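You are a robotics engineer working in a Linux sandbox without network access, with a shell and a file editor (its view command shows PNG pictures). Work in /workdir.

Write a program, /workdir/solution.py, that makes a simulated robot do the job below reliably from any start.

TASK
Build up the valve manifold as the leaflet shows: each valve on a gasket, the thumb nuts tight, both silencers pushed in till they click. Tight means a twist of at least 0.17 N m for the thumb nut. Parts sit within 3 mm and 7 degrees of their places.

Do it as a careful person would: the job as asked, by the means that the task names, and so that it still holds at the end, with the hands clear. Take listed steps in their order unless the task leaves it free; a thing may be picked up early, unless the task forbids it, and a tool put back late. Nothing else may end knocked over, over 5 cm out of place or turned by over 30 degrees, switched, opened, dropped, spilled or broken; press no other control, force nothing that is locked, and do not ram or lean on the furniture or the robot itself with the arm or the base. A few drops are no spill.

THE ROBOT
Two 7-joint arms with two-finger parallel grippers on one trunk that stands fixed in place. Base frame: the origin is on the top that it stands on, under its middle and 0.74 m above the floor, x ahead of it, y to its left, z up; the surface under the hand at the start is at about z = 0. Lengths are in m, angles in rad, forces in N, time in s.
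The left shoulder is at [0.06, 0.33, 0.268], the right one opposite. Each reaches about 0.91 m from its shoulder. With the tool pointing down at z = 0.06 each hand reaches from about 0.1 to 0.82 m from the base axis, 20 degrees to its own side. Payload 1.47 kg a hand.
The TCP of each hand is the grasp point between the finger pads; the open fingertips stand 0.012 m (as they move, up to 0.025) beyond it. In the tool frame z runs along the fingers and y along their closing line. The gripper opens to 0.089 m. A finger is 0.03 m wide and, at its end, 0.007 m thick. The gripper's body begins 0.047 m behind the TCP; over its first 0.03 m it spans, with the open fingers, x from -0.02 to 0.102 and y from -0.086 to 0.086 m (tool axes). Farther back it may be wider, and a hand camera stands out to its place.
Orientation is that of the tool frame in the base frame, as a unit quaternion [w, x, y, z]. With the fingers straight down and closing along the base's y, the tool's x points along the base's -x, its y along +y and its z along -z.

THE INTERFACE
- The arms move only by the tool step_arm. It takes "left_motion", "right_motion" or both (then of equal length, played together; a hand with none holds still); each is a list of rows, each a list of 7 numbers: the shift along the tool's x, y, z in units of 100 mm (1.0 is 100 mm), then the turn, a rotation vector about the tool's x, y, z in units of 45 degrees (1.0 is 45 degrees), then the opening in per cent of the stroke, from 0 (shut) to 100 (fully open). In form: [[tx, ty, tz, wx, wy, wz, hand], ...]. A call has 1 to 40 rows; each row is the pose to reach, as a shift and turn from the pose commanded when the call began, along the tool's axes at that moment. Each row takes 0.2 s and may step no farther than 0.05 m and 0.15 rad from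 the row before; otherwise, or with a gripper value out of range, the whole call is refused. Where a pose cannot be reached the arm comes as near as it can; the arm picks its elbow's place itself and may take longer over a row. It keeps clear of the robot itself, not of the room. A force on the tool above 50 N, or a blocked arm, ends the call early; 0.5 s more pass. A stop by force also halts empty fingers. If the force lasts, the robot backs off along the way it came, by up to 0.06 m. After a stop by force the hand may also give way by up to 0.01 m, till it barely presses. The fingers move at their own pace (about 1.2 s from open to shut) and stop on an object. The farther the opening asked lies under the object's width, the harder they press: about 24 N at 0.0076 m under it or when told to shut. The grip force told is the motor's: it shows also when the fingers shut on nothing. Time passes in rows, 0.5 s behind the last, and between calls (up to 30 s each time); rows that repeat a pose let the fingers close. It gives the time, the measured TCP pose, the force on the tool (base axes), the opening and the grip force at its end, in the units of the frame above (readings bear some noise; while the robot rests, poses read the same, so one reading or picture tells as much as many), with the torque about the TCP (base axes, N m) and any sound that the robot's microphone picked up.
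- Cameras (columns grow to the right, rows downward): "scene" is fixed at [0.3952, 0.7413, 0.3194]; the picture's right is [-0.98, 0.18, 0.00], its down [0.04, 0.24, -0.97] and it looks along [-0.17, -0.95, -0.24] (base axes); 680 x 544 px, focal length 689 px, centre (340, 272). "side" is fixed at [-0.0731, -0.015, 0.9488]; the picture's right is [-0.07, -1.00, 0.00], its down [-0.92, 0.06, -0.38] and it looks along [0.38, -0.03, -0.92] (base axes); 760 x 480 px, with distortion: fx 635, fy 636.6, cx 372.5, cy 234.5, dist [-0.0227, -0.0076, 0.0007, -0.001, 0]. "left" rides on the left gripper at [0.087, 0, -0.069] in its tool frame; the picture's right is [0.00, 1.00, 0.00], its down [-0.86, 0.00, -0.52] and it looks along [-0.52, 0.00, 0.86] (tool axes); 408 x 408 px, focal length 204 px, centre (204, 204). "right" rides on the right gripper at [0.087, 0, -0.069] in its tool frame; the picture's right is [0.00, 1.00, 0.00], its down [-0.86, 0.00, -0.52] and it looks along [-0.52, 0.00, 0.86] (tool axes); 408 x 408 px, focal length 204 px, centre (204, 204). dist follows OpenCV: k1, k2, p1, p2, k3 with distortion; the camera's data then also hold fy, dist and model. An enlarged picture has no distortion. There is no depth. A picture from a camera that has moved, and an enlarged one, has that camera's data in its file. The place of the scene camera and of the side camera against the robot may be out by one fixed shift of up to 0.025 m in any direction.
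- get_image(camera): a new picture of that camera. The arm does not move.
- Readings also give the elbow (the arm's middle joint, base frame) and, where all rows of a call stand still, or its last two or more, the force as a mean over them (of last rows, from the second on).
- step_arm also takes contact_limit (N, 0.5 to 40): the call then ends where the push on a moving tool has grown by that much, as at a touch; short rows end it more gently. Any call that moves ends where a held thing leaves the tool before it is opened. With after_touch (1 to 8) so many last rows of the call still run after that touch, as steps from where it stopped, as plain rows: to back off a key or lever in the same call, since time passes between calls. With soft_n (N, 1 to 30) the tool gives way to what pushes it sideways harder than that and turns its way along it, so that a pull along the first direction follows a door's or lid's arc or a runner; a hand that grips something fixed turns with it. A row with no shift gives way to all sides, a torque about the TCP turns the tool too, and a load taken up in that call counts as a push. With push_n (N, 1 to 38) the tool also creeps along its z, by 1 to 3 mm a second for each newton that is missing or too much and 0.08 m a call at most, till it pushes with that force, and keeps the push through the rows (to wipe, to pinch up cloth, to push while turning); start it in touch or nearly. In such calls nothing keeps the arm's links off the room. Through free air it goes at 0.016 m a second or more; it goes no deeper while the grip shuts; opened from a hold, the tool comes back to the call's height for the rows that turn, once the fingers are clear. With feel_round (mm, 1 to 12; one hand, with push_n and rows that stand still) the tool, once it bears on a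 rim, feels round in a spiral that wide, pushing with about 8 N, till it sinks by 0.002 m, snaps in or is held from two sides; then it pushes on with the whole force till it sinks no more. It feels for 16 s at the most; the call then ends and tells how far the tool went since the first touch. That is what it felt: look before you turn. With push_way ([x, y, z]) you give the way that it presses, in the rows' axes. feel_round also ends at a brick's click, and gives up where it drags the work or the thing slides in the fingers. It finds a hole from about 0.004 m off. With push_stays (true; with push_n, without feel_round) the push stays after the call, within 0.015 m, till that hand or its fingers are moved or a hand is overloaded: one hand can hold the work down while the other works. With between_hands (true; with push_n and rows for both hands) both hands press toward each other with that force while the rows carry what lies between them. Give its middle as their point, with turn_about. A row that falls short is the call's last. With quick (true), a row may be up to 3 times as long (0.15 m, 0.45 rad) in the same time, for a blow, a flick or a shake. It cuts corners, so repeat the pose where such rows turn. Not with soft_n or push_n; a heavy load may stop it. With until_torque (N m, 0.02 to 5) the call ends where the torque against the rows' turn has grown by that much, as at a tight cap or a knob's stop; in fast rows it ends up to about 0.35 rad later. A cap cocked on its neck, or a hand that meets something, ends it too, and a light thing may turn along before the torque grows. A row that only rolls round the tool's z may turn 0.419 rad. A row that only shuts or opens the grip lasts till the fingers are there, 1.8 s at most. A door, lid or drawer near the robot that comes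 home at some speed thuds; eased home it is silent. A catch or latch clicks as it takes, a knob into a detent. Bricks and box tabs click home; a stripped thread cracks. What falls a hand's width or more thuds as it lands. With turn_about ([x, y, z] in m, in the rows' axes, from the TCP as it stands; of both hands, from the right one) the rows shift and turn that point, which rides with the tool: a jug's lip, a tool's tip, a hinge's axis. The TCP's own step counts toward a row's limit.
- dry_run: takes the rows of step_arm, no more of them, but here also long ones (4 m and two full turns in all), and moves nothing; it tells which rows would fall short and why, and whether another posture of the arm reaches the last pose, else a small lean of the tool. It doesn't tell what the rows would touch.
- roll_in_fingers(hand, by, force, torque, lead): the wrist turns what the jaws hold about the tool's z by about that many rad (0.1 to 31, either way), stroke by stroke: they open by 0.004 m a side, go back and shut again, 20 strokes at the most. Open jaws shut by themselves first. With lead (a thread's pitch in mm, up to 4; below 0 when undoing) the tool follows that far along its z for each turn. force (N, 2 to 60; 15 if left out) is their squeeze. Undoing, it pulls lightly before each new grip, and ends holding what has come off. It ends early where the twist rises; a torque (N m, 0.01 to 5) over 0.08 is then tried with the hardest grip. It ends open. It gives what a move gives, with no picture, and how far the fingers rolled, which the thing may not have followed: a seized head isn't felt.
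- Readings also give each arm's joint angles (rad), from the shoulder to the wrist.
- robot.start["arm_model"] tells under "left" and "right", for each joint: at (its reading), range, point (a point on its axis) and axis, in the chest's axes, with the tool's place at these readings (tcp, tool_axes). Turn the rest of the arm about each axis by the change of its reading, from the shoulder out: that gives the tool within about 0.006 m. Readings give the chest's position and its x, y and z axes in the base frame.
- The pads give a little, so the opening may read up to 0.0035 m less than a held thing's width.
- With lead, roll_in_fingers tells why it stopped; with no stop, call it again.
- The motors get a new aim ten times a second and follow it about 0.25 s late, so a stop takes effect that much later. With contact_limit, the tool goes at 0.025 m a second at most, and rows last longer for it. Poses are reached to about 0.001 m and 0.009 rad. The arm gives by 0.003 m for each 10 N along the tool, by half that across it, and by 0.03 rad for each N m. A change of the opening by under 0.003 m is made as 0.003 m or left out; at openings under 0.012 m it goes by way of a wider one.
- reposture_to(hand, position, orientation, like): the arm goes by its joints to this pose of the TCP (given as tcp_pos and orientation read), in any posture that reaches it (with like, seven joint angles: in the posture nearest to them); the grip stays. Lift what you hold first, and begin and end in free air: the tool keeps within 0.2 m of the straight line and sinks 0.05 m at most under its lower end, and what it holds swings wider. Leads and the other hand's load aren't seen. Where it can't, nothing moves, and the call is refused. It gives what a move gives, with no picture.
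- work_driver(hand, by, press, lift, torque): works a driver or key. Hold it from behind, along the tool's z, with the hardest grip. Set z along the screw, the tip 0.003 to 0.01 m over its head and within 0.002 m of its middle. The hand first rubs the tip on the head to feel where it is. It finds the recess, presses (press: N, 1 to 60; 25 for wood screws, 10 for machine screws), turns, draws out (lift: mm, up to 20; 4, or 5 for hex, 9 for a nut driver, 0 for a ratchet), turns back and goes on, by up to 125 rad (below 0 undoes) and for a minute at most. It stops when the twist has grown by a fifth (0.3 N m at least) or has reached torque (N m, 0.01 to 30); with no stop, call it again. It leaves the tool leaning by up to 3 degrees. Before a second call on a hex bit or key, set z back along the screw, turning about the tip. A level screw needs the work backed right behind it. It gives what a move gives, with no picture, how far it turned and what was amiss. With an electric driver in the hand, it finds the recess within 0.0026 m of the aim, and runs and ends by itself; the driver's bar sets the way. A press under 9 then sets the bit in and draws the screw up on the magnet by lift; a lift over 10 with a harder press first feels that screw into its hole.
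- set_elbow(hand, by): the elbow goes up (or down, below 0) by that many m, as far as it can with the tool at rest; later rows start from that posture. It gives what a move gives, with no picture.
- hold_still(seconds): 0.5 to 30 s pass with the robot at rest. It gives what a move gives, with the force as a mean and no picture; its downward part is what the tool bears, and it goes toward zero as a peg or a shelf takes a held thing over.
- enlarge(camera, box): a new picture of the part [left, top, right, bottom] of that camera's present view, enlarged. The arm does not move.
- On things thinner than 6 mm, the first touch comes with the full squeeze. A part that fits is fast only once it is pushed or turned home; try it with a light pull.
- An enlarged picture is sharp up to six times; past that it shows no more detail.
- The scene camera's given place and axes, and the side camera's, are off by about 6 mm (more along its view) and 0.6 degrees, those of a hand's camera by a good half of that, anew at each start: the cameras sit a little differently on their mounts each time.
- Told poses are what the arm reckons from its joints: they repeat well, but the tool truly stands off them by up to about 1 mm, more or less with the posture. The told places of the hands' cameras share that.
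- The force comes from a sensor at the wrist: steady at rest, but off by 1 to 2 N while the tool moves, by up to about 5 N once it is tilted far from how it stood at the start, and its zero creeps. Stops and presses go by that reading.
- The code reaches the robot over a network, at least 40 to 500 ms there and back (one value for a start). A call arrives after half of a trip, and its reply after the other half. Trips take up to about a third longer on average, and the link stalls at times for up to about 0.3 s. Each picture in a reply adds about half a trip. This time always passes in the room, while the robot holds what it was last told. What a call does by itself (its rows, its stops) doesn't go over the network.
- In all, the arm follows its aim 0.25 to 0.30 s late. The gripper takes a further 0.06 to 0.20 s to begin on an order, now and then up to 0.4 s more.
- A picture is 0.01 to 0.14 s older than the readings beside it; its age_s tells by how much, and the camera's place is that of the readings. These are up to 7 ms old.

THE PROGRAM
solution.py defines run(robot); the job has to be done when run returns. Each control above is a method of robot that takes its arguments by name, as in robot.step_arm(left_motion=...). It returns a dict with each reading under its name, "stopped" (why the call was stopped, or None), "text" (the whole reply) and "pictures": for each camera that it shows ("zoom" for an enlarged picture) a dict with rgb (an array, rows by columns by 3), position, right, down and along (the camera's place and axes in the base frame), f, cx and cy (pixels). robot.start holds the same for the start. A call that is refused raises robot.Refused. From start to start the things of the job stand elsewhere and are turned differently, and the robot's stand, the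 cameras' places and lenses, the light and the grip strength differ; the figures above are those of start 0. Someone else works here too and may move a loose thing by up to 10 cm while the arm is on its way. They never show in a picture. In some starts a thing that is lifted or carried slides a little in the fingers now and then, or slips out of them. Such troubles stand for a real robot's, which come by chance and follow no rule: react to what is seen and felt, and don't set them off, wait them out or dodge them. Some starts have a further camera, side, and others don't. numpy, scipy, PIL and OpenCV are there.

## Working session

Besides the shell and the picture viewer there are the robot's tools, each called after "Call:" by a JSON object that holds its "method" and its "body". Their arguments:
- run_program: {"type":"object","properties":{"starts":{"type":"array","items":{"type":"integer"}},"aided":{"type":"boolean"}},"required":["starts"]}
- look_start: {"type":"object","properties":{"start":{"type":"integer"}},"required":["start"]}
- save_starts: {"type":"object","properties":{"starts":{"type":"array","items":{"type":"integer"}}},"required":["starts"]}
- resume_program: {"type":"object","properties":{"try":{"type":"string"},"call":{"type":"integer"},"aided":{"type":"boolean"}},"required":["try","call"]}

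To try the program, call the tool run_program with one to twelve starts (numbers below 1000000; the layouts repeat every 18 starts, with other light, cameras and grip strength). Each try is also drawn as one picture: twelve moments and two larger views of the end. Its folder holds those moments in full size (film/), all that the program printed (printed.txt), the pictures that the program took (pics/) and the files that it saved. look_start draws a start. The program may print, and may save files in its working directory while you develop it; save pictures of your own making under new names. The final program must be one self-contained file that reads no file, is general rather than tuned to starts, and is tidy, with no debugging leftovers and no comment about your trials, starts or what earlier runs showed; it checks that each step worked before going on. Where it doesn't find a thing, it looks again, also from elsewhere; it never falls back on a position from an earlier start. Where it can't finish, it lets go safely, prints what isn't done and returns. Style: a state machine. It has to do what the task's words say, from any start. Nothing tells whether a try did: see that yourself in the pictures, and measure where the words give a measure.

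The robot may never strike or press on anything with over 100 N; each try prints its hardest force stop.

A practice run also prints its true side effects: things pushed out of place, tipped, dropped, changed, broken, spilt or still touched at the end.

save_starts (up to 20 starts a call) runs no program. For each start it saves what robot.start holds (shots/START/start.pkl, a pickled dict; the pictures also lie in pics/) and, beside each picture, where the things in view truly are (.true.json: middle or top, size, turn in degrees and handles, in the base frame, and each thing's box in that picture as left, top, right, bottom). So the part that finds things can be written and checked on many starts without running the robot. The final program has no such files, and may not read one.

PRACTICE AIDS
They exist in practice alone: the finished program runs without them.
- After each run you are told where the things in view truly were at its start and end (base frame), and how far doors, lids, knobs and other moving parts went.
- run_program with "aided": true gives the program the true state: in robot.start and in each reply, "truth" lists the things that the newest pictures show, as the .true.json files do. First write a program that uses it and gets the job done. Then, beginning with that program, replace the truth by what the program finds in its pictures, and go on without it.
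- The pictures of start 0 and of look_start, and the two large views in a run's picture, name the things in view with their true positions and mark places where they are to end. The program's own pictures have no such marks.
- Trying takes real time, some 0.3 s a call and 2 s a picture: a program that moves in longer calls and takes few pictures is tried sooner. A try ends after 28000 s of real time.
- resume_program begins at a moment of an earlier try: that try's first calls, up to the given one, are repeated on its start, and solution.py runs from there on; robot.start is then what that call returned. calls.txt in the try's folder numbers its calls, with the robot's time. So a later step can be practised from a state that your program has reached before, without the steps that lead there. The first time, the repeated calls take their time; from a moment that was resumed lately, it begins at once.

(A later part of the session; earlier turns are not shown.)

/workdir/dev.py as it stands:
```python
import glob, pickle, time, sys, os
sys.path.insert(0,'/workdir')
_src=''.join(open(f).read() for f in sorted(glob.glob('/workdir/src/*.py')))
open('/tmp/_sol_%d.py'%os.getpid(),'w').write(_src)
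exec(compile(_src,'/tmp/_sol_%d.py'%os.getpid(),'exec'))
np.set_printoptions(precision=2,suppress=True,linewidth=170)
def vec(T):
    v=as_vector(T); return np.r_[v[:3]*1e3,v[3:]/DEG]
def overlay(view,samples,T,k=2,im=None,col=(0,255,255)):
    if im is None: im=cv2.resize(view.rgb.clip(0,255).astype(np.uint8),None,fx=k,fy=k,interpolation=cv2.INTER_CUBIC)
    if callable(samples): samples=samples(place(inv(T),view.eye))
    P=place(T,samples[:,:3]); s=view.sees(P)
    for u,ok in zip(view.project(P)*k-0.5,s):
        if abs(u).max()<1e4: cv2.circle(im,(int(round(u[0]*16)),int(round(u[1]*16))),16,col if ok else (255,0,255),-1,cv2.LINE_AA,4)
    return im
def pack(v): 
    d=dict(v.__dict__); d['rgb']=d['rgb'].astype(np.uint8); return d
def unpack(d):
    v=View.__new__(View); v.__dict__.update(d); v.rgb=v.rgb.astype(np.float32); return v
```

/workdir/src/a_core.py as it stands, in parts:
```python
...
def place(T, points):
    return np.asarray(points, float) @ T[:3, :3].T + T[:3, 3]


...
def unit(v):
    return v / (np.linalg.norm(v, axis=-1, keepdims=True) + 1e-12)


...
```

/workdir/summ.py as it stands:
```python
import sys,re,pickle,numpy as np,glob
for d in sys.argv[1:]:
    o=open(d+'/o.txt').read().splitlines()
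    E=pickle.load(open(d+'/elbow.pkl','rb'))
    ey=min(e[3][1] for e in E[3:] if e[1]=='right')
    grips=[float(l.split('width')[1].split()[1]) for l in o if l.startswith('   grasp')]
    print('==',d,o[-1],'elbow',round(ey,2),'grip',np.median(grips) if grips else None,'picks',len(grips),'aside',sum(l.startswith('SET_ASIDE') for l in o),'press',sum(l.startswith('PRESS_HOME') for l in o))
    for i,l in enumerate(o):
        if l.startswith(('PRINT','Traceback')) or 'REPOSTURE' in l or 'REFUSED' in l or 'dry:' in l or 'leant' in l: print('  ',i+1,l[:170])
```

Call:
{"method": "run_program", "body": {"starts": [20,21,26,27,28,29], "aided": true}}

```text
start 20: the program ran to its end; ended at 1227 s after 716 calls; force stops 0; side effects: none; picture: runs/025_start20/film.png
truly, at the start (base frame, m): valve gasket middle [0.268, 0.376, 0.019], turned -90.0 degrees; solenoid valve middle [0.367, 0.268, 0.019], turned -90.0 degrees; valve gasket middle [0.268, 0.322, 0.019], turned -90.0 degrees; solenoid valve middle [0.367, 0.376, 0.019], turned -90.0 degrees; valve gasket middle [0.268, 0.268, 0.019], turned -90.0 degrees; solenoid valve middle [0.367, 0.322, 0.019], turned -90.0 degrees; thumb nut middle [0.278, -0.146, 0.013], turned 162.0 degrees; thumb nut middle [0.254, -0.195, 0.013], turned 162.0 degrees; thumb nut middle [0.33, -0.257, 0.013], turned -64.0 degrees; silencer middle [0.354, -0.158, 0.013], turned -96.0 degrees; silencer middle [0.327, -0.208, 0.013], turned 15.0 degrees; leaflet middle [0.538, 0.06, 0.133], turned -90.0 degrees; grey valve tray middle [0.323, 0.322, 0.009], turned -90.0 degrees; valve manifold middle [0.303, 0.06, 0.038], turned -90.0 degrees; yellow parts tray middle [0.303, -0.202, 0.011], turned -90.0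 degrees; orange t-shirt middle [0.301, 0.591, 0.04], its own corners (two of the hem, then the upper outer ends) [[0.346, 0.532, 0.006], [0.298, 0.568, 0.005], [0.308, 0.69, 0.005], [0.385, 0.552, 0.005]], the middle of its top edge [0.295, 0.616, 0.061], 17% lying open
truly, at the end (base frame, m): valve gasket middle [0.303, 0.06, 0.034], turned -90.0 degrees; solenoid valve middle [0.314, 0.109, 0.05], turned -90.0 degrees; valve gasket middle [0.303, 0.01, 0.034], turned -89.0 degrees; solenoid valve middle [0.314, 0.06, 0.05], turned -90.0 degrees; valve gasket middle [0.303, 0.11, 0.034], turned -90.0 degrees; solenoid valve middle [0.315, 0.01, 0.05], turned -90.0 degrees; thumb nut middle [0.303, 0.11, 0.072], turned 161.0 degrees; thumb nut middle [0.303, 0.01, 0.072], turned -161.0 degrees; thumb nut middle [0.303, 0.06, 0.072], turned -82.0 degrees; silencer middle [0.303, -0.044, 0.044], turned -5.0 degrees; silencer middle [0.303, 0.164, 0.044], turned -9.0 degrees; blue t-shirt middle [0.302, -0.469, 0.04], its own corners (two of the hem, then the upper outer ends) [[0.347, -0.528, 0.006], [0.298, -0.492, 0.005], [0.309, -0.37, 0.005], [0.385, -0.508, 0.005]], the middle of its top edge [0.295, -0.444, 0.061], 17% lying open; shirt basket middle [0.3, -0.465, 0.025], turned -90.0 degrees; orange t-shirt middle [0.301, 0.591, 0.04], its own corners (two of the hem, then the upper outer ends) [[0.346, 0.532, 0.006], [0.298, 0.568, 0.005], [0.308, 0.69, 0.005], [0.385, 0.552, 0.005]], the middle of its top edge [0.295, 0.616, 0.061], 17% lying open; grey valve tray middle [0.323, 0.322, 0.009], turned -90.0 degrees; shirt basket middle [0.3, 0.595, 0.025], turned -90.0 degrees
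The manifold is built.

start 21: the program ran to its end; ended at 1162 s after 817 calls; force stops 0; side effects: none; picture: runs/025_start21/film.png
truly, at the start (base frame, m): valve gasket middle [0.201, 0.313, 0.019], turned -85.0 degrees; solenoid valve middle [0.309, 0.213, 0.019], turned -85.0 degrees; valve gasket middle [0.206, 0.259, 0.019], turned -85.0 degrees; solenoid valve middle [0.3, 0.321, 0.019], turned -85.0 degrees; valve gasket middle [0.21, 0.205, 0.019], turned -85.0 degrees; solenoid valve middle [0.304, 0.267, 0.019], turned -85.0 degrees; thumb nut middle [0.247, -0.201, 0.013], turned -31.0 degrees; thumb nut middle [0.219, -0.247, 0.013], turned 89.0 degrees; thumb nut middle [0.231, -0.294, 0.013], turned 116.0 degrees; silencer middle [0.263, -0.242, 0.013], turned 105.0 degrees; silencer middle [0.3, -0.262, 0.013], turned 116.0 degrees; leaflet middle [0.488, 0.01, 0.133], turned -90.0 degrees; valve manifold middle [0.253, 0.01, 0.038], turned -90.0 degrees; yellow parts tray middle [0.254, -0.248, 0.011], turned -91.0 degrees; grey valve tray middle [0.26, 0.263, 0.009], turned -85.0 degrees; folded blue t-shirt middle [0.503, -0.483, 0.031], turned -89.0 degrees
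truly, at the end (base frame, m): valve gasket middle [0.253, -0.04, 0.034], turned -90.0 degrees; solenoid valve middle [0.264, 0.06, 0.05], turned -89.0 degrees; valve gasket middle [0.253, 0.01, 0.035], turned -90.0 degrees; solenoid valve middle [0.265, 0.01, 0.05], turned -90.0 degrees; valve gasket middle [0.253, 0.059, 0.034], turned -90.0 degrees; solenoid valve middle [0.264, -0.04, 0.05], turned -90.0 degrees; thumb nut middle [0.253, 0.01, 0.072], turned 56.0 degrees; thumb nut middle [0.253, 0.06, 0.072], turned 97.0 degrees; thumb nut middle [0.253, -0.04, 0.072], turned 137.0 degrees; silencer middle [0.264, -0.243, 0.013], turned 8.0 degrees; silencer middle [0.305, -0.262, 0.013], turned 20.0 degrees; blue t-shirt middle [0.252, -0.519, 0.04], its own corners (two of the hem, then the upper outer ends) [[0.297, -0.578, 0.006], [0.248, -0.542, 0.005], [0.259, -0.42, 0.005], [0.335, -0.558, 0.005]], the middle of its top edge [0.245, -0.494, 0.061], 17% lying open; orange t-shirt middle [0.251, 0.541, 0.04], its own corners (two of the hem, then the upper outer ends) [[0.296, 0.482, 0.006], [0.248, 0.518, 0.005], [0.258, 0.64, 0.005], [0.335, 0.502, 0.005]], the middle of its top edge [0.245, 0.566, 0.061], 17% lying open; shirt basket middle [0.25, -0.515, 0.025], turned -90.0 degrees; shirt basket middle [0.25, 0.545, 0.025], turned -90.0 degrees; folded blue t-shirt middle [0.503, -0.483, 0.031], turned -89.0 degrees
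SET_ASIDE: the right arm reaches none of the poses that would do
SET_ASIDE: the right arm reaches none of the poses that would do
SET_ASIDE: the right arm reaches none of the poses that would do
SET_ASIDE: the right arm reaches none of the poses that would do
SET_ASIDE: the right arm reaches none of the poses that would do
SET_ASIDE: the right arm reaches none of the poses that would do
SET_ASIDE: the right arm reaches none of the poses that would do
Not done: silencer in the left exhaust; silencer in the right exhaust

start 26: the program ran to its end; ended at 1176 s after 895 calls; force stops 0; side effects: none; picture: runs/025_start26/film.png
truly, at the start (base frame, m): valve gasket middle [0.204, 0.271, 0.019], turned -88.0 degrees; solenoid valve middle [0.306, 0.166, 0.019], turned -88.0 degrees; valve gasket middle [0.206, 0.217, 0.019], turned -88.0 degrees; solenoid valve middle [0.303, 0.274, 0.019], turned -88.0 degrees; valve gasket middle [0.208, 0.163, 0.019], turned -88.0 degrees; solenoid valve middle [0.305, 0.22, 0.019], turned -88.0 degrees; thumb nut middle [0.218, -0.259, 0.013], turned 95.0 degrees; thumb nut middle [0.223, -0.313, 0.013], turned 95.0 degrees; thumb nut middle [0.287, -0.313, 0.013], turned -76.0 degrees; silencer middle [0.29, -0.276, 0.033], turned 95.0 degrees; silencer middle [0.272, -0.366, 0.013], turned -122.0 degrees; leaflet middle [0.489, -0.059, 0.133], turned -90.0 degrees; valve manifold middle [0.253, -0.04, 0.038], turned -90.0 degrees; folded blue t-shirt middle [0.503, -0.533, 0.031], turned -89.0 degrees; folded blue t-shirt middle [0.511, -0.528, 0.01], turned -91.0 degrees; grey valve tray middle [0.261, 0.219, 0.009], turned -88.0 degrees
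truly, at the end (base frame, m): valve gasket middle [0.251, -0.09, 0.035], turned -90.0 degrees; solenoid valve middle [0.264, 0.009, 0.05], turned -91.0 degrees; valve gasket middle [0.252, -0.04, 0.034], turned -91.0 degrees; solenoid valve middle [0.262, -0.041, 0.05], turned -91.0 degrees; valve gasket middle [0.252, 0.009, 0.034], turned -91.0 degrees; solenoid valve middle [0.262, -0.091, 0.05], turned -91.0 degrees; thumb nut middle [0.251, -0.091, 0.078], turned 107.0 degrees; thumb nut middle [0.251, -0.041, 0.072], turned 161.0 degrees; thumb nut middle [0.252, 0.009, 0.072], turned -147.0 degrees; silencer middle [0.29, -0.276, 0.033], turned 95.0 degrees; silencer middle [0.273, -0.366, 0.013], turned -30.0 degrees; orange t-shirt middle [0.252, 0.491, 0.04], its own corners (two of the hem, then the upper outer ends) [[0.296, 0.432, 0.006], [0.248, 0.468, 0.005], [0.259, 0.59, 0.005], [0.335, 0.452, 0.005]], the middle of its top edge [0.245, 0.516, 0.061], 17% lying open; blue t-shirt middle [0.252, -0.569, 0.04], its own corners (two of the hem, then the upper outer ends) [[0.296, -0.628, 0.006], [0.248, -0.592, 0.005], [0.259, -0.47, 0.005], [0.335, -0.608, 0.005]], the middle of its top edge [0.245, -0.544, 0.061], 17% lying open; shirt basket middle [0.25, 0.495, 0.025], turned -90.0 degrees; shirt basket middle [0.25, -0.565, 0.025], turned -90.0 degrees; yellow parts tray middle [0.258, -0.31, 0.011], turned -85.0 degrees
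LOWER: the yellow valve doesn't go down on its stud
FIND: no thumb nut is to be seen
FIND: no thumb nut is to be seen
FIND: no thumb nut is to be seen
FIND: no thumb nut is to be seen
FIND: no thumb nut is to be seen
FIND: no thumb nut is to be seen
Not done: thumb nut on station 3; silencer in the left exhaust; silencer in the right exhaust

start 27: the program ran to its end; ended at 1110 s after 698 calls; force stops 0; side effects: none; picture: runs/025_start27/film.png
truly, at the start (base frame, m): valve gasket middle [0.268, 0.276, 0.019], turned -90.0 degrees; solenoid valve middle [0.367, 0.168, 0.019], turned -90.0 degrees; valve gasket middle [0.268, 0.222, 0.019], turned -90.0 degrees; solenoid valve middle [0.367, 0.276, 0.019], turned -90.0 degrees; valve gasket middle [0.268, 0.168, 0.019], turned -90.0 degrees; solenoid valve middle [0.367, 0.222, 0.019], turned -90.0 degrees; thumb nut middle [0.292, -0.258, 0.013], turned -151.0 degrees; thumb nut middle [0.268, -0.302, 0.013], turned 90.0 degrees; thumb nut middle [0.268, -0.356, 0.013], turned 90.0 degrees; silencer middle [0.338, -0.272, 0.033], turned 90.0 degrees; silencer middle [0.336, -0.313, 0.013], turned 25.0 degrees; leaflet middle [0.544, -0.083, 0.133], turned -89.0 degrees; yellow parts tray middle [0.303, -0.302, 0.011], turned -90.0 degrees; grey valve tray middle [0.323, 0.222, 0.009], turned -90.0 degrees; valve manifold middle [0.303, -0.04, 0.038], turned -90.0 degrees; folded blue t-shirt middle [0.553, -0.533, 0.031], turned -89.0 degrees
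truly, at the end (base frame, m): valve gasket middle [0.304, -0.09, 0.034], turned -90.0 degrees; solenoid valve middle [0.314, 0.01, 0.05], turned -90.0 degrees; valve gasket middle [0.303, -0.04, 0.035], turned -90.0 degrees; solenoid valve middle [0.315, -0.04, 0.05], turned -90.0 degrees; valve gasket middle [0.303, 0.011, 0.034], turned -90.0 degrees; solenoid valve middle [0.314, -0.09, 0.05], turned -90.0 degrees; thumb nut middle [0.303, 0.01, 0.072], turned 175.0 degrees; thumb nut middle [0.303, -0.09, 0.072], turned 87.0 degrees; thumb nut middle [0.303, -0.04, 0.072], turned 179.0 degrees; silencer middle [0.303, 0.064, 0.044], turned 139.0 degrees; silencer middle [0.303, -0.144, 0.044], turned -10.0 degrees; orange t-shirt middle [0.302, 0.491, 0.04], its own corners (two of the hem, then the upper outer ends) [[0.346, 0.432, 0.006], [0.298, 0.468, 0.005], [0.308, 0.59, 0.005], [0.385, 0.452, 0.005]], the middle of its top edge [0.295, 0.516, 0.061], 17% lying open; blue t-shirt middle [0.302, -0.569, 0.04], its own corners (two of the hem, then the upper outer ends) [[0.347, -0.628, 0.006], [0.298, -0.592, 0.005], [0.309, -0.47, 0.005], [0.385, -0.608, 0.005]], the middle of its top edge [0.295, -0.544, 0.061], 17% lying open; shirt basket middle [0.3, 0.495, 0.025], turned -90.0 degrees; shirt basket middle [0.3, -0.565, 0.025], turned -90.0 degrees; yellow parts tray middle [0.303, -0.302, 0.011], turned -90.0 degrees
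The manifold is built.

start 28: the program ran to its end; ended at 1358 s after 779 calls; force stops 0; side effects: vm nut on the floor; picture: runs/025_start28/film.png
truly, at the start (base frame, m): valve gasket middle [0.268, 0.376, 0.019], turned -90.0 degrees; solenoid valve middle [0.367, 0.268, 0.019], turned -90.0 degrees; valve gasket middle [0.268, 0.322, 0.019], turned -90.0 degrees; solenoid valve middle [0.367, 0.376, 0.019], turned -90.0 degrees; valve gasket middle [0.268, 0.268, 0.019], turned -90.0 degrees; solenoid valve middle [0.367, 0.322, 0.019], turned -90.0 degrees; thumb nut middle [0.282, -0.157, 0.013], turned -172.0 degrees; thumb nut middle [0.268, -0.202, 0.013], turned 90.0 degrees; thumb nut middle [0.268, -0.256, 0.013], turned 90.0 degrees; silencer middle [0.343, -0.146, 0.013], turned -56.0 degrees; silencer middle [0.349, -0.253, 0.013], turned 41.0 degrees; leaflet middle [0.538, 0.06, 0.133], turned -90.0 degrees; grey valve tray middle [0.323, 0.322, 0.009], turned -90.0 degrees; valve manifold middle [0.303, 0.06, 0.038], turned -90.0 degrees; yellow parts tray middle [0.303, -0.202, 0.011], turned -90.0 degrees; orange t-shirt middle [0.302, 0.591, 0.04], its own corners (two of the hem, then the upper outer ends) [[0.346, 0.532, 0.006], [0.298, 0.568, 0.005], [0.309, 0.69, 0.005], [0.385, 0.552, 0.005]], the middle of its top edge [0.295, 0.616, 0.061], 17% lying open
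truly, at the end (base frame, m): valve gasket middle [0.302, 0.06, 0.035], turned -90.0 degrees; solenoid valve middle [0.315, 0.109, 0.05], turned -90.0 degrees; valve gasket middle [0.303, 0.01, 0.035], turned -90.0 degrees; solenoid valve middle [0.315, 0.059, 0.05], turned -90.0 degrees; valve gasket middle [0.303, 0.11, 0.034], turned -90.0 degrees; solenoid valve middle [0.314, 0.01, 0.05], turned -90.0 degrees; thumb nut middle [0.303, 0.11, 0.072], turned -115.0 degrees; thumb nut middle [0.303, 0.06, 0.072], turned 117.0 degrees; thumb nut middle [-0.497, 0.065, -0.732], turned -73.0 degrees; silencer middle [0.342, -0.146, 0.013], turned -139.0 degrees; silencer middle [0.35, -0.254, 0.013], turned -56.0 degrees; blue t-shirt middle [0.302, -0.469, 0.04], its own corners (two of the hem, then the upper outer ends) [[0.346, -0.528, 0.006], [0.298, -0.492, 0.005], [0.309, -0.37, 0.005], [0.385, -0.508, 0.005]], the middle of its top edge [0.295, -0.444, 0.061], 17% lying open; shirt basket middle [0.3, -0.465, 0.025], turned -90.0 degrees; orange t-shirt middle [0.302, 0.591, 0.04], its own corners (two of the hem, then the upper outer ends) [[0.346, 0.532, 0.006], [0.298, 0.568, 0.005], [0.309, 0.69, 0.005], [0.385, 0.552, 0.005]], the middle of its top edge [0.295, 0.616, 0.061], 17% lying open; grey valve tray middle [0.323, 0.322, 0.009], turned -90.0 degrees; shirt basket middle [0.3, 0.595, 0.025], turned -90.0 degrees
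CARRY: the right hand was stopped: stopped (right hand): the held thing left the tool; the commanded pose is now the measured one
PICK: the fingers didn't close on the thumb nut
PICK: the fingers didn't close on the thumb nut
FIND: the right arm reaches none of the poses that would do
FIND: no thumb nut is to be seen
FIND: no thumb nut is to be seen
Not done: thumb nut on station 3; silencer in the left exhaust; silencer in the right exhaust

start 29: the program ran to its end; ended at 1304 s after 732 calls; force stops 0; side effects: none; picture: runs/025_start29/film.png
truly, at the start (base frame, m): valve gasket middle [0.268, 0.176, 0.019], turned -90.0 degrees; solenoid valve middle [0.367, 0.068, 0.019], turned -90.0 degrees; valve gasket middle [0.268, 0.122, 0.019], turned -90.0 degrees; solenoid valve middle [0.367, 0.176, 0.019], turned -90.0 degrees; valve gasket middle [0.268, 0.068, 0.019], turned -90.0 degrees; solenoid valve middle [0.36, 0.111, 0.019], turned 88.0 degrees; thumb nut middle [0.268, -0.348, 0.013], turned 90.0 degrees; thumb nut middle [0.268, -0.402, 0.013], turned 90.0 degrees; thumb nut middle [0.268, -0.456, 0.013], turned 90.0 degrees; silencer middle [0.302, -0.355, 0.013], turned -167.0 degrees; silencer middle [0.344, -0.411, 0.013], turned -50.0 degrees; leaflet middle [0.538, -0.14, 0.133], turned -90.0 degrees; blue t-shirt middle [0.302, -0.669, 0.04], its own corners (two of the hem, then the upper outer ends) [[0.346, -0.728, 0.006], [0.298, -0.692, 0.005], [0.309, -0.57, 0.005], [0.385, -0.708, 0.005]], the middle of its top edge [0.295, -0.644, 0.061], 17% lying open; shirt basket middle [0.3, -0.665, 0.025], turned -90.0 degrees; valve manifold middle [0.303, -0.14, 0.038], turned -90.0 degrees; grey valve tray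 middle [0.323, 0.122, 0.009], turned -90.0 degrees
truly, at the end (base frame, m): valve gasket middle [0.304, -0.19, 0.034], turned -90.0 degrees; solenoid valve middle [0.314, -0.091, 0.05], turned -90.0 degrees; valve gasket middle [0.303, -0.14, 0.034], turned -90.0 degrees; solenoid valve middle [0.314, -0.141, 0.05], turned -90.0 degrees; valve gasket middle [0.303, -0.091, 0.034], turned -90.0 degrees; solenoid valve middle [0.314, -0.191, 0.05], turned -90.0 degrees; thumb nut middle [0.303, -0.19, 0.072], turned 129.0 degrees; thumb nut middle [0.303, -0.14, 0.072], turned 146.0 degrees; thumb nut middle [0.303, -0.09, 0.072], turned 130.0 degrees; silencer middle [0.303, -0.036, 0.044], turned -11.0 degrees; silencer middle [0.303, -0.244, 0.044], turned 10.0 degrees; orange t-shirt middle [0.302, 0.391, 0.04], its own corners (two of the hem, then the upper outer ends) [[0.346, 0.332, 0.006], [0.298, 0.368, 0.005], [0.309, 0.49, 0.005], [0.385, 0.352, 0.005]], the middle of its top edge [0.295, 0.416, 0.061], 17% lying open; shirt basket middle [0.3, 0.395, 0.025], turned -90.0 degrees; yellow parts tray middle [0.303, -0.402, 0.011], turned -90.0 degrees; blue t-shirt middle [0.302, -0.669, 0.04], its own corners (two of the hem, then the upper outer ends) [[0.346, -0.728, 0.006], [0.298, -0.692, 0.005], [0.309, -0.57, 0.005], [0.385, -0.708, 0.005]], the middle of its top edge [0.295, -0.644, 0.061], 17% lying open; shirt basket middle [0.3, -0.665, 0.025], turned -90.0 degrees
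The manifold is built.
```

```bash
cd /workdir; python3 summ.py runs/025_*
```

```text
== runs/025_start20 END 1226.6 850.3993849754333 elbow -0.39 grip 27.9 picks 13 aside 2 press 0
   284 PRINT The manifold is built.
== runs/025_start21 END 1161.8 882.7188677787781 elbow -0.41 grip 28.05 picks 16 aside 7 press 0
   231 PRINT SET_ASIDE: the right arm reaches none of the poses that would do
   244 PRINT SET_ASIDE: the right arm reaches none of the poses that would do
   257 PRINT SET_ASIDE: the right arm reaches none of the poses that would do
   270 PRINT SET_ASIDE: the right arm reaches none of the poses that would do
   283 PRINT SET_ASIDE: the right arm reaches none of the poses that would do
   296 PRINT SET_ASIDE: the right arm reaches none of the poses that would do
   309 PRINT SET_ASIDE: the right arm reaches none of the poses that would do
   312 PRINT Not done: silencer in the left exhaust; silencer in the right exhaust
== runs/025_start26 END 1175.9 855.5721318721771 elbow -0.44 grip 28.0 picks 10 aside 0 press 0
   106 PRINT LOWER: the yellow valve doesn't go down on its stud
   240 PRINT FIND: no thumb nut is to be seen
   246 PRINT FIND: no thumb nut is to be seen
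   252 PRINT FIND: no thumb nut is to be seen
   258 PRINT FIND: no thumb nut is to be seen
   264 PRINT FIND: no thumb nut is to be seen
   270 PRINT FIND: no thumb nut is to be seen
   278 PRINT Not done: thumb nut on station 3; silencer in the left exhaust; silencer in the right exhaust
== runs/025_start27 END 1109.5 870.9205138683319 elbow -0.46 grip 24.9 picks 12 aside 1 press 1
   282 PRINT The manifold is built.
== runs/025_start28 END 1357.3 839.9953999519348 elbow -0.4 grip 27.75 picks 10 aside 0 press 0
   203    #515 REPOSTURE [ 0.96  0.11  0.    2.19 -0.02  1.03 -0.08] [0.824, 0.065, 0.089, 2.231, -0.03, 1.049, -0.054] [0.3111, -0.0133, 0.1314] stopped (right hand): the held 
   204 PRINT CARRY: the right hand was stopped: stopped (right hand): the held thing left the tool; the commanded pose is now the measured one
   214 PRINT PICK: the fingers didn't close on the thumb nut
   223 PRINT PICK: the fingers didn't close on the thumb nut
   252 PRINT FIND: the right arm reaches none of the poses that would do
   257 PRINT FIND: no thumb nut is to be seen
   262 PRINT FIND: no thumb nut is to be seen
   269 PRINT Not done: thumb nut on station 3; silencer in the left exhaust; silencer in the right exhaust
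== runs/025_start29 END 1304.1 898.6758418083191 elbow -0.41 grip 27.8 picks 13 aside 2 press 1
   289 PRINT The manifold is built.
```

```bash
cd /workdir; sed -n 88,112p runs/025_start26/o.txt | cut -c1-230; echo ...; sed -n 226,240p runs/025_start26/o.txt | cut -c1-230; echo; sed -n 196,232p runs/025_start28/o.txt | cut -c1-230
```

```text
   loose [('yel', [292.0, 274.0, 6.0]), ('gre', [293.0, 220.0, 5.0])]
PICK #245 294s yellow valve on station 2
   #252 305s {'contact_limit': 5} 18 | None | [295.4 274.4  40.7] F [0.1, -0.3, -0.1] T [0.03, 0.01, -0.01] w 0.038 0.0 q7 0.176
   grasp [291.74 274.28  23.56] depth 0.01 yaw 182 tilt -12 gap 0.006 width 0.026 28.1 held [   3.76    0.12   35.23 -178.78   -0.03   18.78]
CARRY #254 307s yellow valve on station 2
   truth ('solenoid valve', [0.303, 0.275, 0.049], -88.0, 0)
   fit ['follow_load'] v39 share 0.87 moved [-0.69  0.54  0.16 -0.33 -0.18 -0.01] at [290.81 275.27  35.63]
   yaw -180 [0.87 0.07 0.13 2.28 0.21 0.92 0.87]
LOWER #259 312s yellow valve on station 2
   truth ('solenoid valve', [0.265, -0.04, 0.097], -90.0, 0)
   fit ['follow_load'] v40 share 0.91 moved [-0.33 -0.02  0.06 -0.01 -0.05 -0.01] at [253.26 -39.    83.6 ]
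   #262 318s {'contact_limit': 5} 23 | row 19: TOUCH | [257.4 -40.5  81.1] F [-2.9, -0.1, -2.0] T [0.02, 0.02, -0.01] w 0.026 28.1 q7 0.834
   truth ('solenoid valve', [0.265, -0.04, 0.097], -90.0, 0)
   fit ['follow_load'] v41 share 0.91 moved [-0.13 -0.29 -0.07  0.01  0.08 -0.02] at [253.27 -39.69  84.11]
   #266 325s {'contact_limit': 5} 23 | row 19: TOUCH | [257.3 -39.6  81.4] F [-1.0, 0.4, -1.8] T [-0.03, 0.01, 0.0] w 0.026 27.6 q7 0.836
   truth ('solenoid valve', [0.266, -0.04, 0.098], -90.0, 0)
   fit ['follow_load'] v42 share 0.94 moved [-0.05  0.11 -0.04 -0.07 -0.1   0.12] at [253.45 -39.59  84.78]
   #270 333s {'contact_limit': 5} 24 | row 20: TOUCH | [257.4 -40.5  80.7] F [-0.9, 0.0, -1.8] T [0.02, 0.01, -0.01] w 0.026 27.6 q7 0.831
PRINT LOWER: the yellow valve doesn't go down on its stud
RECOVER #271 335s yellow valve on station 2
   #276 342s {'contact_limit': 5} 10 | row 10: TOUCH | [296.2 274.1  40.8] F [-0.5, 0.0, 0.3] T [0.02, 0.04, -0.01] w 0.026 27.7 q7 0.171
CHECK #278 344s yellow valve on station 2
   fit ['check'] v43 share 0.16 moved [-0.04 -0.1  -0.04  0.16  0.06  1.11] at [253.05 -39.77  37.04]
FIND #283 349s yellow valve on station 2
   truth ('solenoid valve', [0.304, 0.274, 0.019], -88.0, 0)
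...
CARRY #560 786s thumb nut on station 3
   truth ('thumb nut', [0.217, -0.259, 0.043], 95.0, 0)
   fit ['follow_load'] v68 share 0.98 moved [-0.19  0.13  1.12 -0.04  0.84  0.  ] at [ 216.46 -258.97   37.56]
   yaw 0 [ 0.69 -0.13  0.03  2.52  0.3   1.08 -2.62]
LOWER #565 790s thumb nut on station 3
   truth ('thumb nut', [0.253, -0.091, 0.089], 111.0, 1)
   fit ['follow_load'] v69 share 0.98 moved [-0.27 -0.17  0.4   0.06  0.93 -0.  ] at [252.13 -90.9   83.99]
   #568 793s {'contact_limit': 5} 10 | row 4: TOUCH | [255.  -90.  109.7] F [-1.2, -1.0, -0.2] T [0.14, -0.16, -0.04] w 0.0244 28.0 q7 -2.609
   #569 810s {'push_n': 8, 'feel_round': 4, 'push_way': [-0.37, -0.0, 0.93]} 2 | None | [252.3 -91.3 103. ] F [-0.9, 11.3, 4.2] T [0.21, -0.13, -0.05] w 0.024 27.9 q7 -2.646 the right tool went since the first touch=[-0.0026, -0.0
   #570 811s {'contact_limit': 5} 4 | row 2: TOUCH | [252.3 -91.2 103. ] F [-2.0, -0.7, 0.4] T [0.11, -0.16, -0.04] w 0.024 28.1 q7 -2.648
CHECK #572 813s thumb nut on station 3
   truth ('thumb nut', [0.251, -0.091, 0.078], 107.0, 0)
   fit ['check'] v70 share 0.38 moved [-0.02 -0.07  3.83  0.08  0.01  0.  ] at [252.79 -90.01  68.94]
FIND #577 818s thumb nut on station 3
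PRINT FIND: no thumb nut is to be seen

   loose [('thu', [268.0, -256.0, 6.0]), ('sil', [359.0, -165.0, 13.0]), ('sil', [371.0, -240.0, 13.0])]
PICK #503 914s thumb nut on station 3
   #510 930s {'contact_limit': 5} 18 | None | [ 272.5 -254.9   39. ] F [0.0, -0.3, -0.4] T [0.04, 0.02, 0.0] w 0.0319 0.0 q7 0.045
   grasp [ 267.99 -255.89   17.94] depth 0.006500000000000001 yaw 195 tilt -12 gap 0.004 width 0.024 27.6 held [   2.31   -0.31   32.59   -0.05 -168.15   -0.46]
CARRY #512 933s thumb nut on station 3
   truth ('thumb nut', [0.268, -0.256, 0.043], 90.0, 1)
   fit ['follow_load'] v61 share 0.88 moved [ 0.26 -0.35  0.04  0.07 -1.18  0.  ] at [ 267.6  -255.59   36.69]
   #515 REPOSTURE [ 0.96  0.11  0.    2.19 -0.02  1.03 -0.08] [0.824, 0.065, 0.089, 2.231, -0.03, 1.049, -0.054] [0.3111, -0.0133, 0.1314] stopped (right hand): the held thing left the tool; the commanded pose is now the measured 
PRINT CARRY: the right hand was stopped: stopped (right hand): the held thing left the tool; the commanded pose is now the measured one
RECOVER #515 938s thumb nut on station 3
CHECK #517 940s thumb nut on station 3
   fit ['check'] v62 share 0.28 moved [-0.03 -0.07 13.01  0.06 -0.07  0.  ] at [302.7   10.04  78.1 ]
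FIND #522 948s thumb nut on station 3
   truth ('thumb nut', [0.327, -0.095, 0.008], -136.0, 180)
   fit ['confirm'] v65 share 0.63 moved [-0.05 -0.65 -0.79  0.14 -0.04 -0.  ] at [326.18 -94.79   0.15]
   loose [('thu', [326.0, -95.0, 0.0]), ('sil', [362.0, -169.0, 15.0])]
PICK #537 973s thumb nut on station 3
   #544 991s {'contact_limit': 5} 18 | None | [326.3 -92.8  35.3] F [-0.1, 0.1, -0.5] T [0.0, -0.01, 0.01] w 0.0319 0.1 q7 -1.365
PRINT PICK: the fingers didn't close on the thumb nut
RECOVER #545 993s thumb nut on station 3
CHECK #551 1002s thumb nut on station 3
   fit ['check'] v66 share 0.27 moved [-0.08 -0.15 13.28  0.2  -0.09  0.  ] at [302.65   9.96  78.37]
FIND #556 1009s thumb nut on station 3
   fit ['confirm'] v68 share 0.67 moved [ 0.35 -3.06  5.87 -0.14  0.01 -0.  ] at [327.8  -93.61   2.2 ]
   loose [('thu', [328.0, -94.0, 2.0]), ('sil', [359.0, -165.0, 13.0]), ('sil', [371.0, -240.0, 13.0])]
PICK #566 1027s thumb nut on station 3
   #573 1042s {'contact_limit': 5} 18 | None | [327.9 -95.5  35.7] F [0.0, -0.4, -0.6] T [0.08, 0.01, 0.0] w 0.0319 0.0 q7 1.101
PRINT PICK: the fingers didn't close on the thumb nut
RECOVER #574 1044s thumb nut on station 3
CHECK #580 1055s thumb nut on station 3
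   fit ['check'] v69 share 0.25 moved [-0.01 -0.08 12.84  0.2   0.05  0.  ] at [302.72  10.03  77.93]
FIND #585 1062s thumb nut on station 3
   truth ('thumb nut', [0.331, -0.086, 0.008], -137.0, 180)
   fit ['confirm'] v72 share 0.68 moved [ 0.15 -0.89  0.61 -0.01 -0.07  0.  ] at [330.36 -85.36   0.21]
   loose [('thu', [330.0, -85.0, 0.0]), ('sil', [362.0, -169.0, 14.0])]
PICK #600 1086s thumb nut on station 3
   #607 1104s {'contact_limit': 5} 18 | None | [330.8 -89.2  32.7] F [-0.2, -0.1, -0.2] T [0.01, -0.02, 0.0] w 0.0319 0.1 q7 -1.381
```

```bash
cd /workdir; cat > t_moved.py <<'E'
import pickle,sys,numpy as np
# things that are seen away from every place of the start and away from the hand
for d in sys.argv[1:]:
    L=pickle.load(open(d+'/log.pkl','rb')); known=[]; out=[]
    for i,e in enumerate(L):
        tcp=e['view']['tool'][:3,3]
        for t in e['truth']:
            c=np.array(t['centre'])
            if 'shirt' in t['name']: continue
            if not any(n==t['name'] and np.linalg.norm(c-p)<0.004 for n,p in known):
                known.append((t['name'],c))
                if i>17 and np.linalg.norm(c-tcp)>0.06 and c[2]<0.034: out.append(f"v{i} {e['tag']} {t['name']} {c}")
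    print(d,out)
E
python3 t_moved.py runs/021_* runs/025_* | cut -c1-420
cat > t_bias.py <<'E'
from dev import *
import collections
D=collections.defaultdict(list)
for d in sys.argv[1:]:
    for i,e in enumerate(pickle.load(open(d+'/log.pkl','rb'))):
        if not e.get('fits'): continue
        name,T,share,g=max(e['fits'],key=lambda f:f[2])
        if share<0.6: continue
        c=place(T,{'nut_edges':(0,0,.008),'valve_edges':(.011,0,.014),'gasket_edges':(0,0,.0015),'silencer_edges':(0,0,.0255)}[name])
        near=[np.array(t['centre']) for t in e['truth'] if np.linalg.norm(np.array(t['centre'])-c)<0.006 and name[:3] in t['name']]
        if near:
            cam=e['view']['camera']; err=(c-near[0])*1e3
            D[name,e['tag']].append(np.r_[err,err@unit(c-cam[:3,3]),share])
for k in sorted(D): a=np.array(D[k]); print(k,len(a),'mean',a.mean(0),'sd',a.std(0),'max',np.abs(a[:,:4]).max(0),'minshare',a[:,4].min().round(2))
E
python3 t_bias.py runs/025_*
```

```text
runs/021_start0 []
runs/021_start20 ['v68 CHECK silencer [ 0.308 -0.234  0.013]', 'v71 FIND silencer [ 0.308 -0.226  0.013]', 'v73 FIND silencer [ 0.299 -0.235  0.013]']
runs/021_start21 ['v73 FIND silencer [ 0.231 -0.224  0.013]', 'v87 FIND silencer [ 0.249 -0.215  0.013]', 'v92 FIND silencer [ 0.241 -0.224  0.013]']
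runs/021_start27 ['v60 CHECK thumb nut [ 0.271 -0.27   0.013]', 'v81 FIND silencer [ 0.291 -0.334  0.013]']
runs/025_start20 ['v68 FIND silencer [ 0.307 -0.198  0.013]', 'v75 FIND silencer [ 0.28  -0.179  0.013]']
runs/025_start21 ['v76 CHECK silencer [ 0.304 -0.262  0.013]']
runs/025_start26 []
runs/025_start27 ['v73 FIND silencer [ 0.3   -0.335  0.013]']
runs/025_start28 ['v62 CHECK thumb nut [ 0.327 -0.095  0.008]', 'v69 CHECK thumb nut [ 0.331 -0.086  0.008]', 'v76 CHECK thumb nut [-0.497  0.065 -0.732]']
runs/025_start29 ['v69 FIND silencer [ 0.298 -0.455  0.013]', 'v77 FIND silencer [ 0.3   -0.435  0.013]']
('gasket_edges', 'CARRY') 18 mean [ 0.18  0.06  1.01 -0.91  0.97] sd [0.46 0.51 0.29 0.28 0.04] max [1.11 0.87 1.54 1.35] minshare 0.86
('gasket_edges', 'CHECK') 18 mean [ 0.07  0.12  0.22 -0.15  0.88] sd [0.49 0.5  0.36 0.35 0.03] max [1.21 1.12 0.8  0.91] minshare 0.79
('gasket_edges', 'FIND') 18 mean [ 0.22  0.19  0.71 -0.77  0.95] sd [0.44 0.37 0.34 0.41 0.05] max [0.73 0.88 1.21 1.35] minshare 0.83
('gasket_edges', 'LOWER') 18 mean [ 0.    0.18  0.69 -0.5   0.95] sd [0.45 0.52 0.48 0.52 0.03] max [0.78 1.21 1.46 1.32] minshare 0.86
('nut_edges', 'CARRY') 19 mean [ 0.23  0.2   1.08 -0.92  0.89] sd [0.63 0.66 0.9  1.02 0.06] max [1.38 1.7  2.56 2.7 ] minshare 0.73
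('nut_edges', 'CHECK') 32 mean [-0.16  0.46  1.3  -1.34  0.9 ] sd [0.35 0.61 0.52 0.52 0.05] max [0.76 1.37 2.53 2.62] minshare 0.77
('nut_edges', 'FIND') 20 mean [ 0.2   0.16  0.95 -0.91  0.83] sd [0.57 0.45 0.83 0.86 0.09] max [1.4  0.93 1.91 2.04] minshare 0.63
('nut_edges', 'LOWER') 17 mean [-0.06  0.06  0.86 -0.59  0.91] sd [0.63 0.45 0.81 0.91 0.04] max [1.06 1.25 2.99 3.03] minshare 0.84
('silencer_edges', 'CARRY') 6 mean [ 0.13 -0.02 -0.46  0.38  0.92] sd [0.75 0.48 0.6  0.74 0.13] max [1.2  0.6  1.31 1.38] minshare 0.64
('silencer_edges', 'CHECK') 8 mean [ 0.16  0.64  0.96 -0.94  0.9 ] sd [0.27 0.77 0.58 0.51 0.05] max [0.55 1.4  1.75 1.65] minshare 0.77
('silencer_edges', 'FIND') 18 mean [ 0.26  0.02  0.77 -0.78  0.91] sd [0.54 0.51 0.92 0.92 0.08] max [1.33 0.98 2.39 2.46] minshare 0.67
('silencer_edges', 'PLUG_IN') 6 mean [-0.31  0.39  0.48  0.27  0.92] sd [0.8  0.46 0.55 0.8  0.09] max [1.39 0.85 1.37 1.33] minshare 0.73
('valve_edges', 'CARRY') 19 mean [-0.6   0.15  0.34  0.21  0.94] sd [0.47 0.51 0.39 0.38 0.05] max [1.39 1.07 1.07 0.89] minshare 0.85
('valve_edges', 'CHECK') 18 mean [ 0.29  0.27  0.26 -0.04  0.94] sd [0.57 0.53 0.38 0.42 0.04] max [1.15 1.28 1.01 0.86] minshare 0.83
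('valve_edges', 'FIND') 19 mean [-0.05  0.28  0.57 -0.48  0.96] sd [0.43 0.33 0.32 0.42 0.03] max [1.05 0.75 1.16 1.23] minshare 0.9
('valve_edges', 'LOWER') 21 mean [-0.44  0.16  0.36  0.24  0.95] sd [0.66 0.46 0.44 0.47 0.03] max [1.57 1.07 1.5  1.14] minshare 0.91
```

```bash
cd /workdir; python3 - <<'E'
import pickle,glob
for d in sorted(glob.glob('runs/025_*')):
    last=None; out=[]
    for i,e in enumerate(pickle.load(open(d+'/log.pkl','rb'))):
        m=[(t['centre'][:2],t['yaw']) for t in e['truth'] if t['name']=='valve manifold']
        if m and m!=last: out.append((i,e['tag'],m[0])); last=m
    print(d,out)
E
grep -h "push_n\|TOUCH" runs/025_*/o.txt | grep -c push_n; for d in runs/025_*; do echo $d; awk '/^(LOWER|PLUG_IN)/{t=$0} /push_n/{print t, "|", $0}' $d/o.txt | sed 's/{.push_n.: \([0-9]*\).*} 2 | /P\1 /; s/ T \[[^]]*\]//; s/the right tool went since the first touch//' | cut -c1-250; done; sed -n 182,200p runs/025_start26/o.txt | cut -c1-200
```

```text
runs/025_start20 [(0, 'CALIBRATE', ([0.303, 0.06], -90.0))]
runs/025_start21 [(0, 'CALIBRATE', ([0.253, 0.01], -90.0))]
runs/025_start26 [(0, 'CALIBRATE', ([0.253, -0.04], -90.0)), (70, 'CHECK', ([0.251, -0.041], -91.0))]
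runs/025_start27 [(0, 'CALIBRATE', ([0.303, -0.04], -90.0))]
runs/025_start28 [(0, 'CALIBRATE', ([0.303, 0.06], -90.0))]
runs/025_start29 [(0, 'CALIBRATE', ([0.303, -0.14], -90.0))]
16
runs/025_start20
LOWER #126 160s gasket on station 1 |    #130 174s P8 row 2: it sank and bears again, or is held from two sides | [302.2 109.7  60.6] F [0.9, 0.4, 1.0] w 0.026 28.4 q7 0.541 the left tool went since the first touch=[-0.0019, 0.0008, -0.0003]
PLUG_IN #638 1086s silencer in the left exhaust |    #642 1100s P25 row 2: it sank and bears again, or is held from two sides | [322.8 164.5  65.6] F [-0.3, 0.7, 0.5] w 0.0156 27.7 q7 0.672 =[0.0002, -0.0007, -0.0018] heard=snap
PLUG_IN #699 1195s silencer in the right exhaust |    #703 1209s P25 row 2: it sank and bears again, or is held from two sides | [326.3 -50.5  62.4] F [-0.2, 0.4, 0.4] w 0.0156 28.2 q7 0.489 =[0.0, -0.0012, -0.0049] heard=snap
runs/025_start21
runs/025_start26
LOWER #189 205s gasket on station 3 |    #193 228s P8 None | [252.8 -88.5  62.5] F [-1.5, 2.8, 12.9] w 0.026 27.8 q7 0.728 the left tool went since the first touch=[-0.0002, 0.0017, 0.0001]
LOWER #379 476s thumb nut on station 1 |    #383 483s P8 row 2: it sank and bears again, or is held from two sides | [249.3   3.7 100.6] F [-0.5, -0.4, 0.7] w 0.0244 27.8 q7 -0.002 =[-0.0022, -0.0021, -0.0056]
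LOWER #565 790s thumb nut on station 3 |    #569 810s P8 None | [252.3 -91.3 103. ] F [-0.9, 11.3, 4.2] w 0.024 27.9 q7 -2.646 =[-0.0026, -0.0012, -0.0025]
runs/025_start27
LOWER #121 130s gasket on station 1 |    #125 143s P8 row 2: it sank and bears again, or is held from two sides | [303.2  11.   58.7] F [0.3, 0.4, 0.7] w 0.026 25.2 q7 0.93 the left tool went since the first touch=[-0.0016, 0.0012, 0.0005]
LOWER #515 781s thumb nut on station 3 |    #519 788s P8 row 2: it sank and bears again, or is held from two sides | [306.9 -89.3 101. ] F [0.7, -0.7, 0.3] w 0.0241 25.1 q7 0.606 =[-0.0021, -0.0008, -0.0052]
PLUG_IN #609 947s silencer in the left exhaust |    #613 969s P25 None | [304.   64.7  74.6] F [-2.0, 3.7, 5.3] w 0.0157 25.0 q7 -0.016 =[0.0007, -0.0004, -0.0005]
PLUG_IN #681 1078s silencer in the right exhaust |    #685 1094s P25 row 2: it sank and bears again, or is held from two sides | [ 326.1 -142.8   61.5] F [-0.9, -2.4, 2.0] w 0.0157 24.5 q7 0.265 =[-0.0009, 0.0002, -0.0047] heard=snap
runs/025_start28
LOWER #155 227s gasket on station 2 |    #159 252s P8 None | [302.9  60.1  60.6] F [-0.7, 1.0, 16.7] w 0.0259 27.6 q7 0.614 the left tool went since the first touch=[-0.0013, 0.0012, -0.0004]
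LOWER #331 549s thumb nut on station 1 |    #335 563s P8 row 2: it sank and bears again, or is held from two sides | [303.1 110.5  99. ] F [-0.6, 0.0, 0.3] w 0.0245 27.9 q7 0.016 =[0.0002, -0.0009, -0.0052]
LOWER #614 1115s thumb nut on station 3 |    #618 1126s P8 row 2: it sank and bears again, or is held from two sides | [296.3  10.2 101.7] F [-0.4, -0.1, 0.5] w 0.024 27.5 q7 1.272 =[-0.0013, 0.0001, -0.0068]
runs/025_start29
LOWER #233 341s blue valve on station 1 |    #237 352s P8 row 2: it sank and bears again, or is held from two sides | [303.7 -90.2  69.8] F [-0.1, 0.2, 0.5] w 0.026 27.8 q7 1.049 the left tool went since the first touch=[-0.0018, 0.0004, -0.0392]
PLUG_IN #643 1127s silencer in the left exhaust |    #647 1150s P25 None | [324.7 -36.2  64.7] F [1.8, -4.3, 9.5] w 0.0155 28.0 q7 0.386 =[-0.0003, 0.0, -0.0013]
PLUG_IN #715 1272s silencer in the right exhaust |    #719 1286s P25 row 2: it sank and bears again, or is held from two sides | [ 323.  -244.2   63.6] F [-0.2, -1.0, 0.7] w 0.0155 28.0 q7 0.162 =[-0.0015, 0.0002, -0.0013] heard=snap
   truth ('thumb nut', [0.253, 0.01, 0.072], -146.0, 0)
   fit ['check'] v59 share 0.97 moved [-0.07  0.04  0.04 -0.11 -0.3  -0.  ] at [252.64  10.11  65.13]
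NEXT_STEP #449 596s thumb nut on station 2
FIND #449 596s thumb nut on station 2
   truth ('thumb nut', [0.223, -0.313, 0.013], 95.0, 0)
   fit ['confirm'] v61 share 0.77 moved [ 0.9  -0.15  1.22  0.12  0.13  0.  ] at [ 222.99 -312.77    6.5 ]
   loose [('thu', [217.0, -259.0, 6.0]), ('thu', [223.0, -313.0, 6.0]), ('sil', [260.0, -388.0, 13.0]), ('sil', [290.0, -276.0, 8.0])]
PICK #459 616s thumb nut on station 2
   #466 629s {'contact_limit': 5} 18 | None | [ 225.9 -314.2   40.6] F [-1.0, -1.0, -0.1] T [0.15, -0.13, -0.05] w 0.0316 0.1 q7 0.253
   grasp [ 223.01 -312.79   18.  ] depth 0.006500000000000001 yaw 150 tilt -24 gap 0.004 width 0.024 27.6 held [  10.77    0.13   32.52   -0.05 -156.42   -0.24]
CARRY #468 632s thumb nut on station 2
   truth ('thumb nut', [0.223, -0.313, 0.042], 95.0, 0)
   fit ['follow_load'] v62 share 0.82 moved [ 0.27 -0.34  0.14  0.1  -0.99  0.  ] at [ 222.53 -312.04   36.14]
   yaw -120 [ 0.83  0.08  0.17  2.25 -0.04  1.2  -0.02]
LOWER #473 636s thumb nut on station 2
   truth ('thumb nut', [0.253, -0.04, 0.09], -175.0, 1)
   fit ['follow_load'] v63 share 0.92 moved [-0.02 -0.41  0.01  0.11 -0.38  0.  ] at [252.83 -40.15  83.59]
   #476 640s {'contact_limit': 5} 10 | row 7: TOUCH | [254.  -37.9 105.6] F [-1.2, -1.1, 0.6] T [0.16, -0.13, 0.06] w 0.024 28.2 q7 -0.028
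CHECK #478 642s thumb nut on station 2
```

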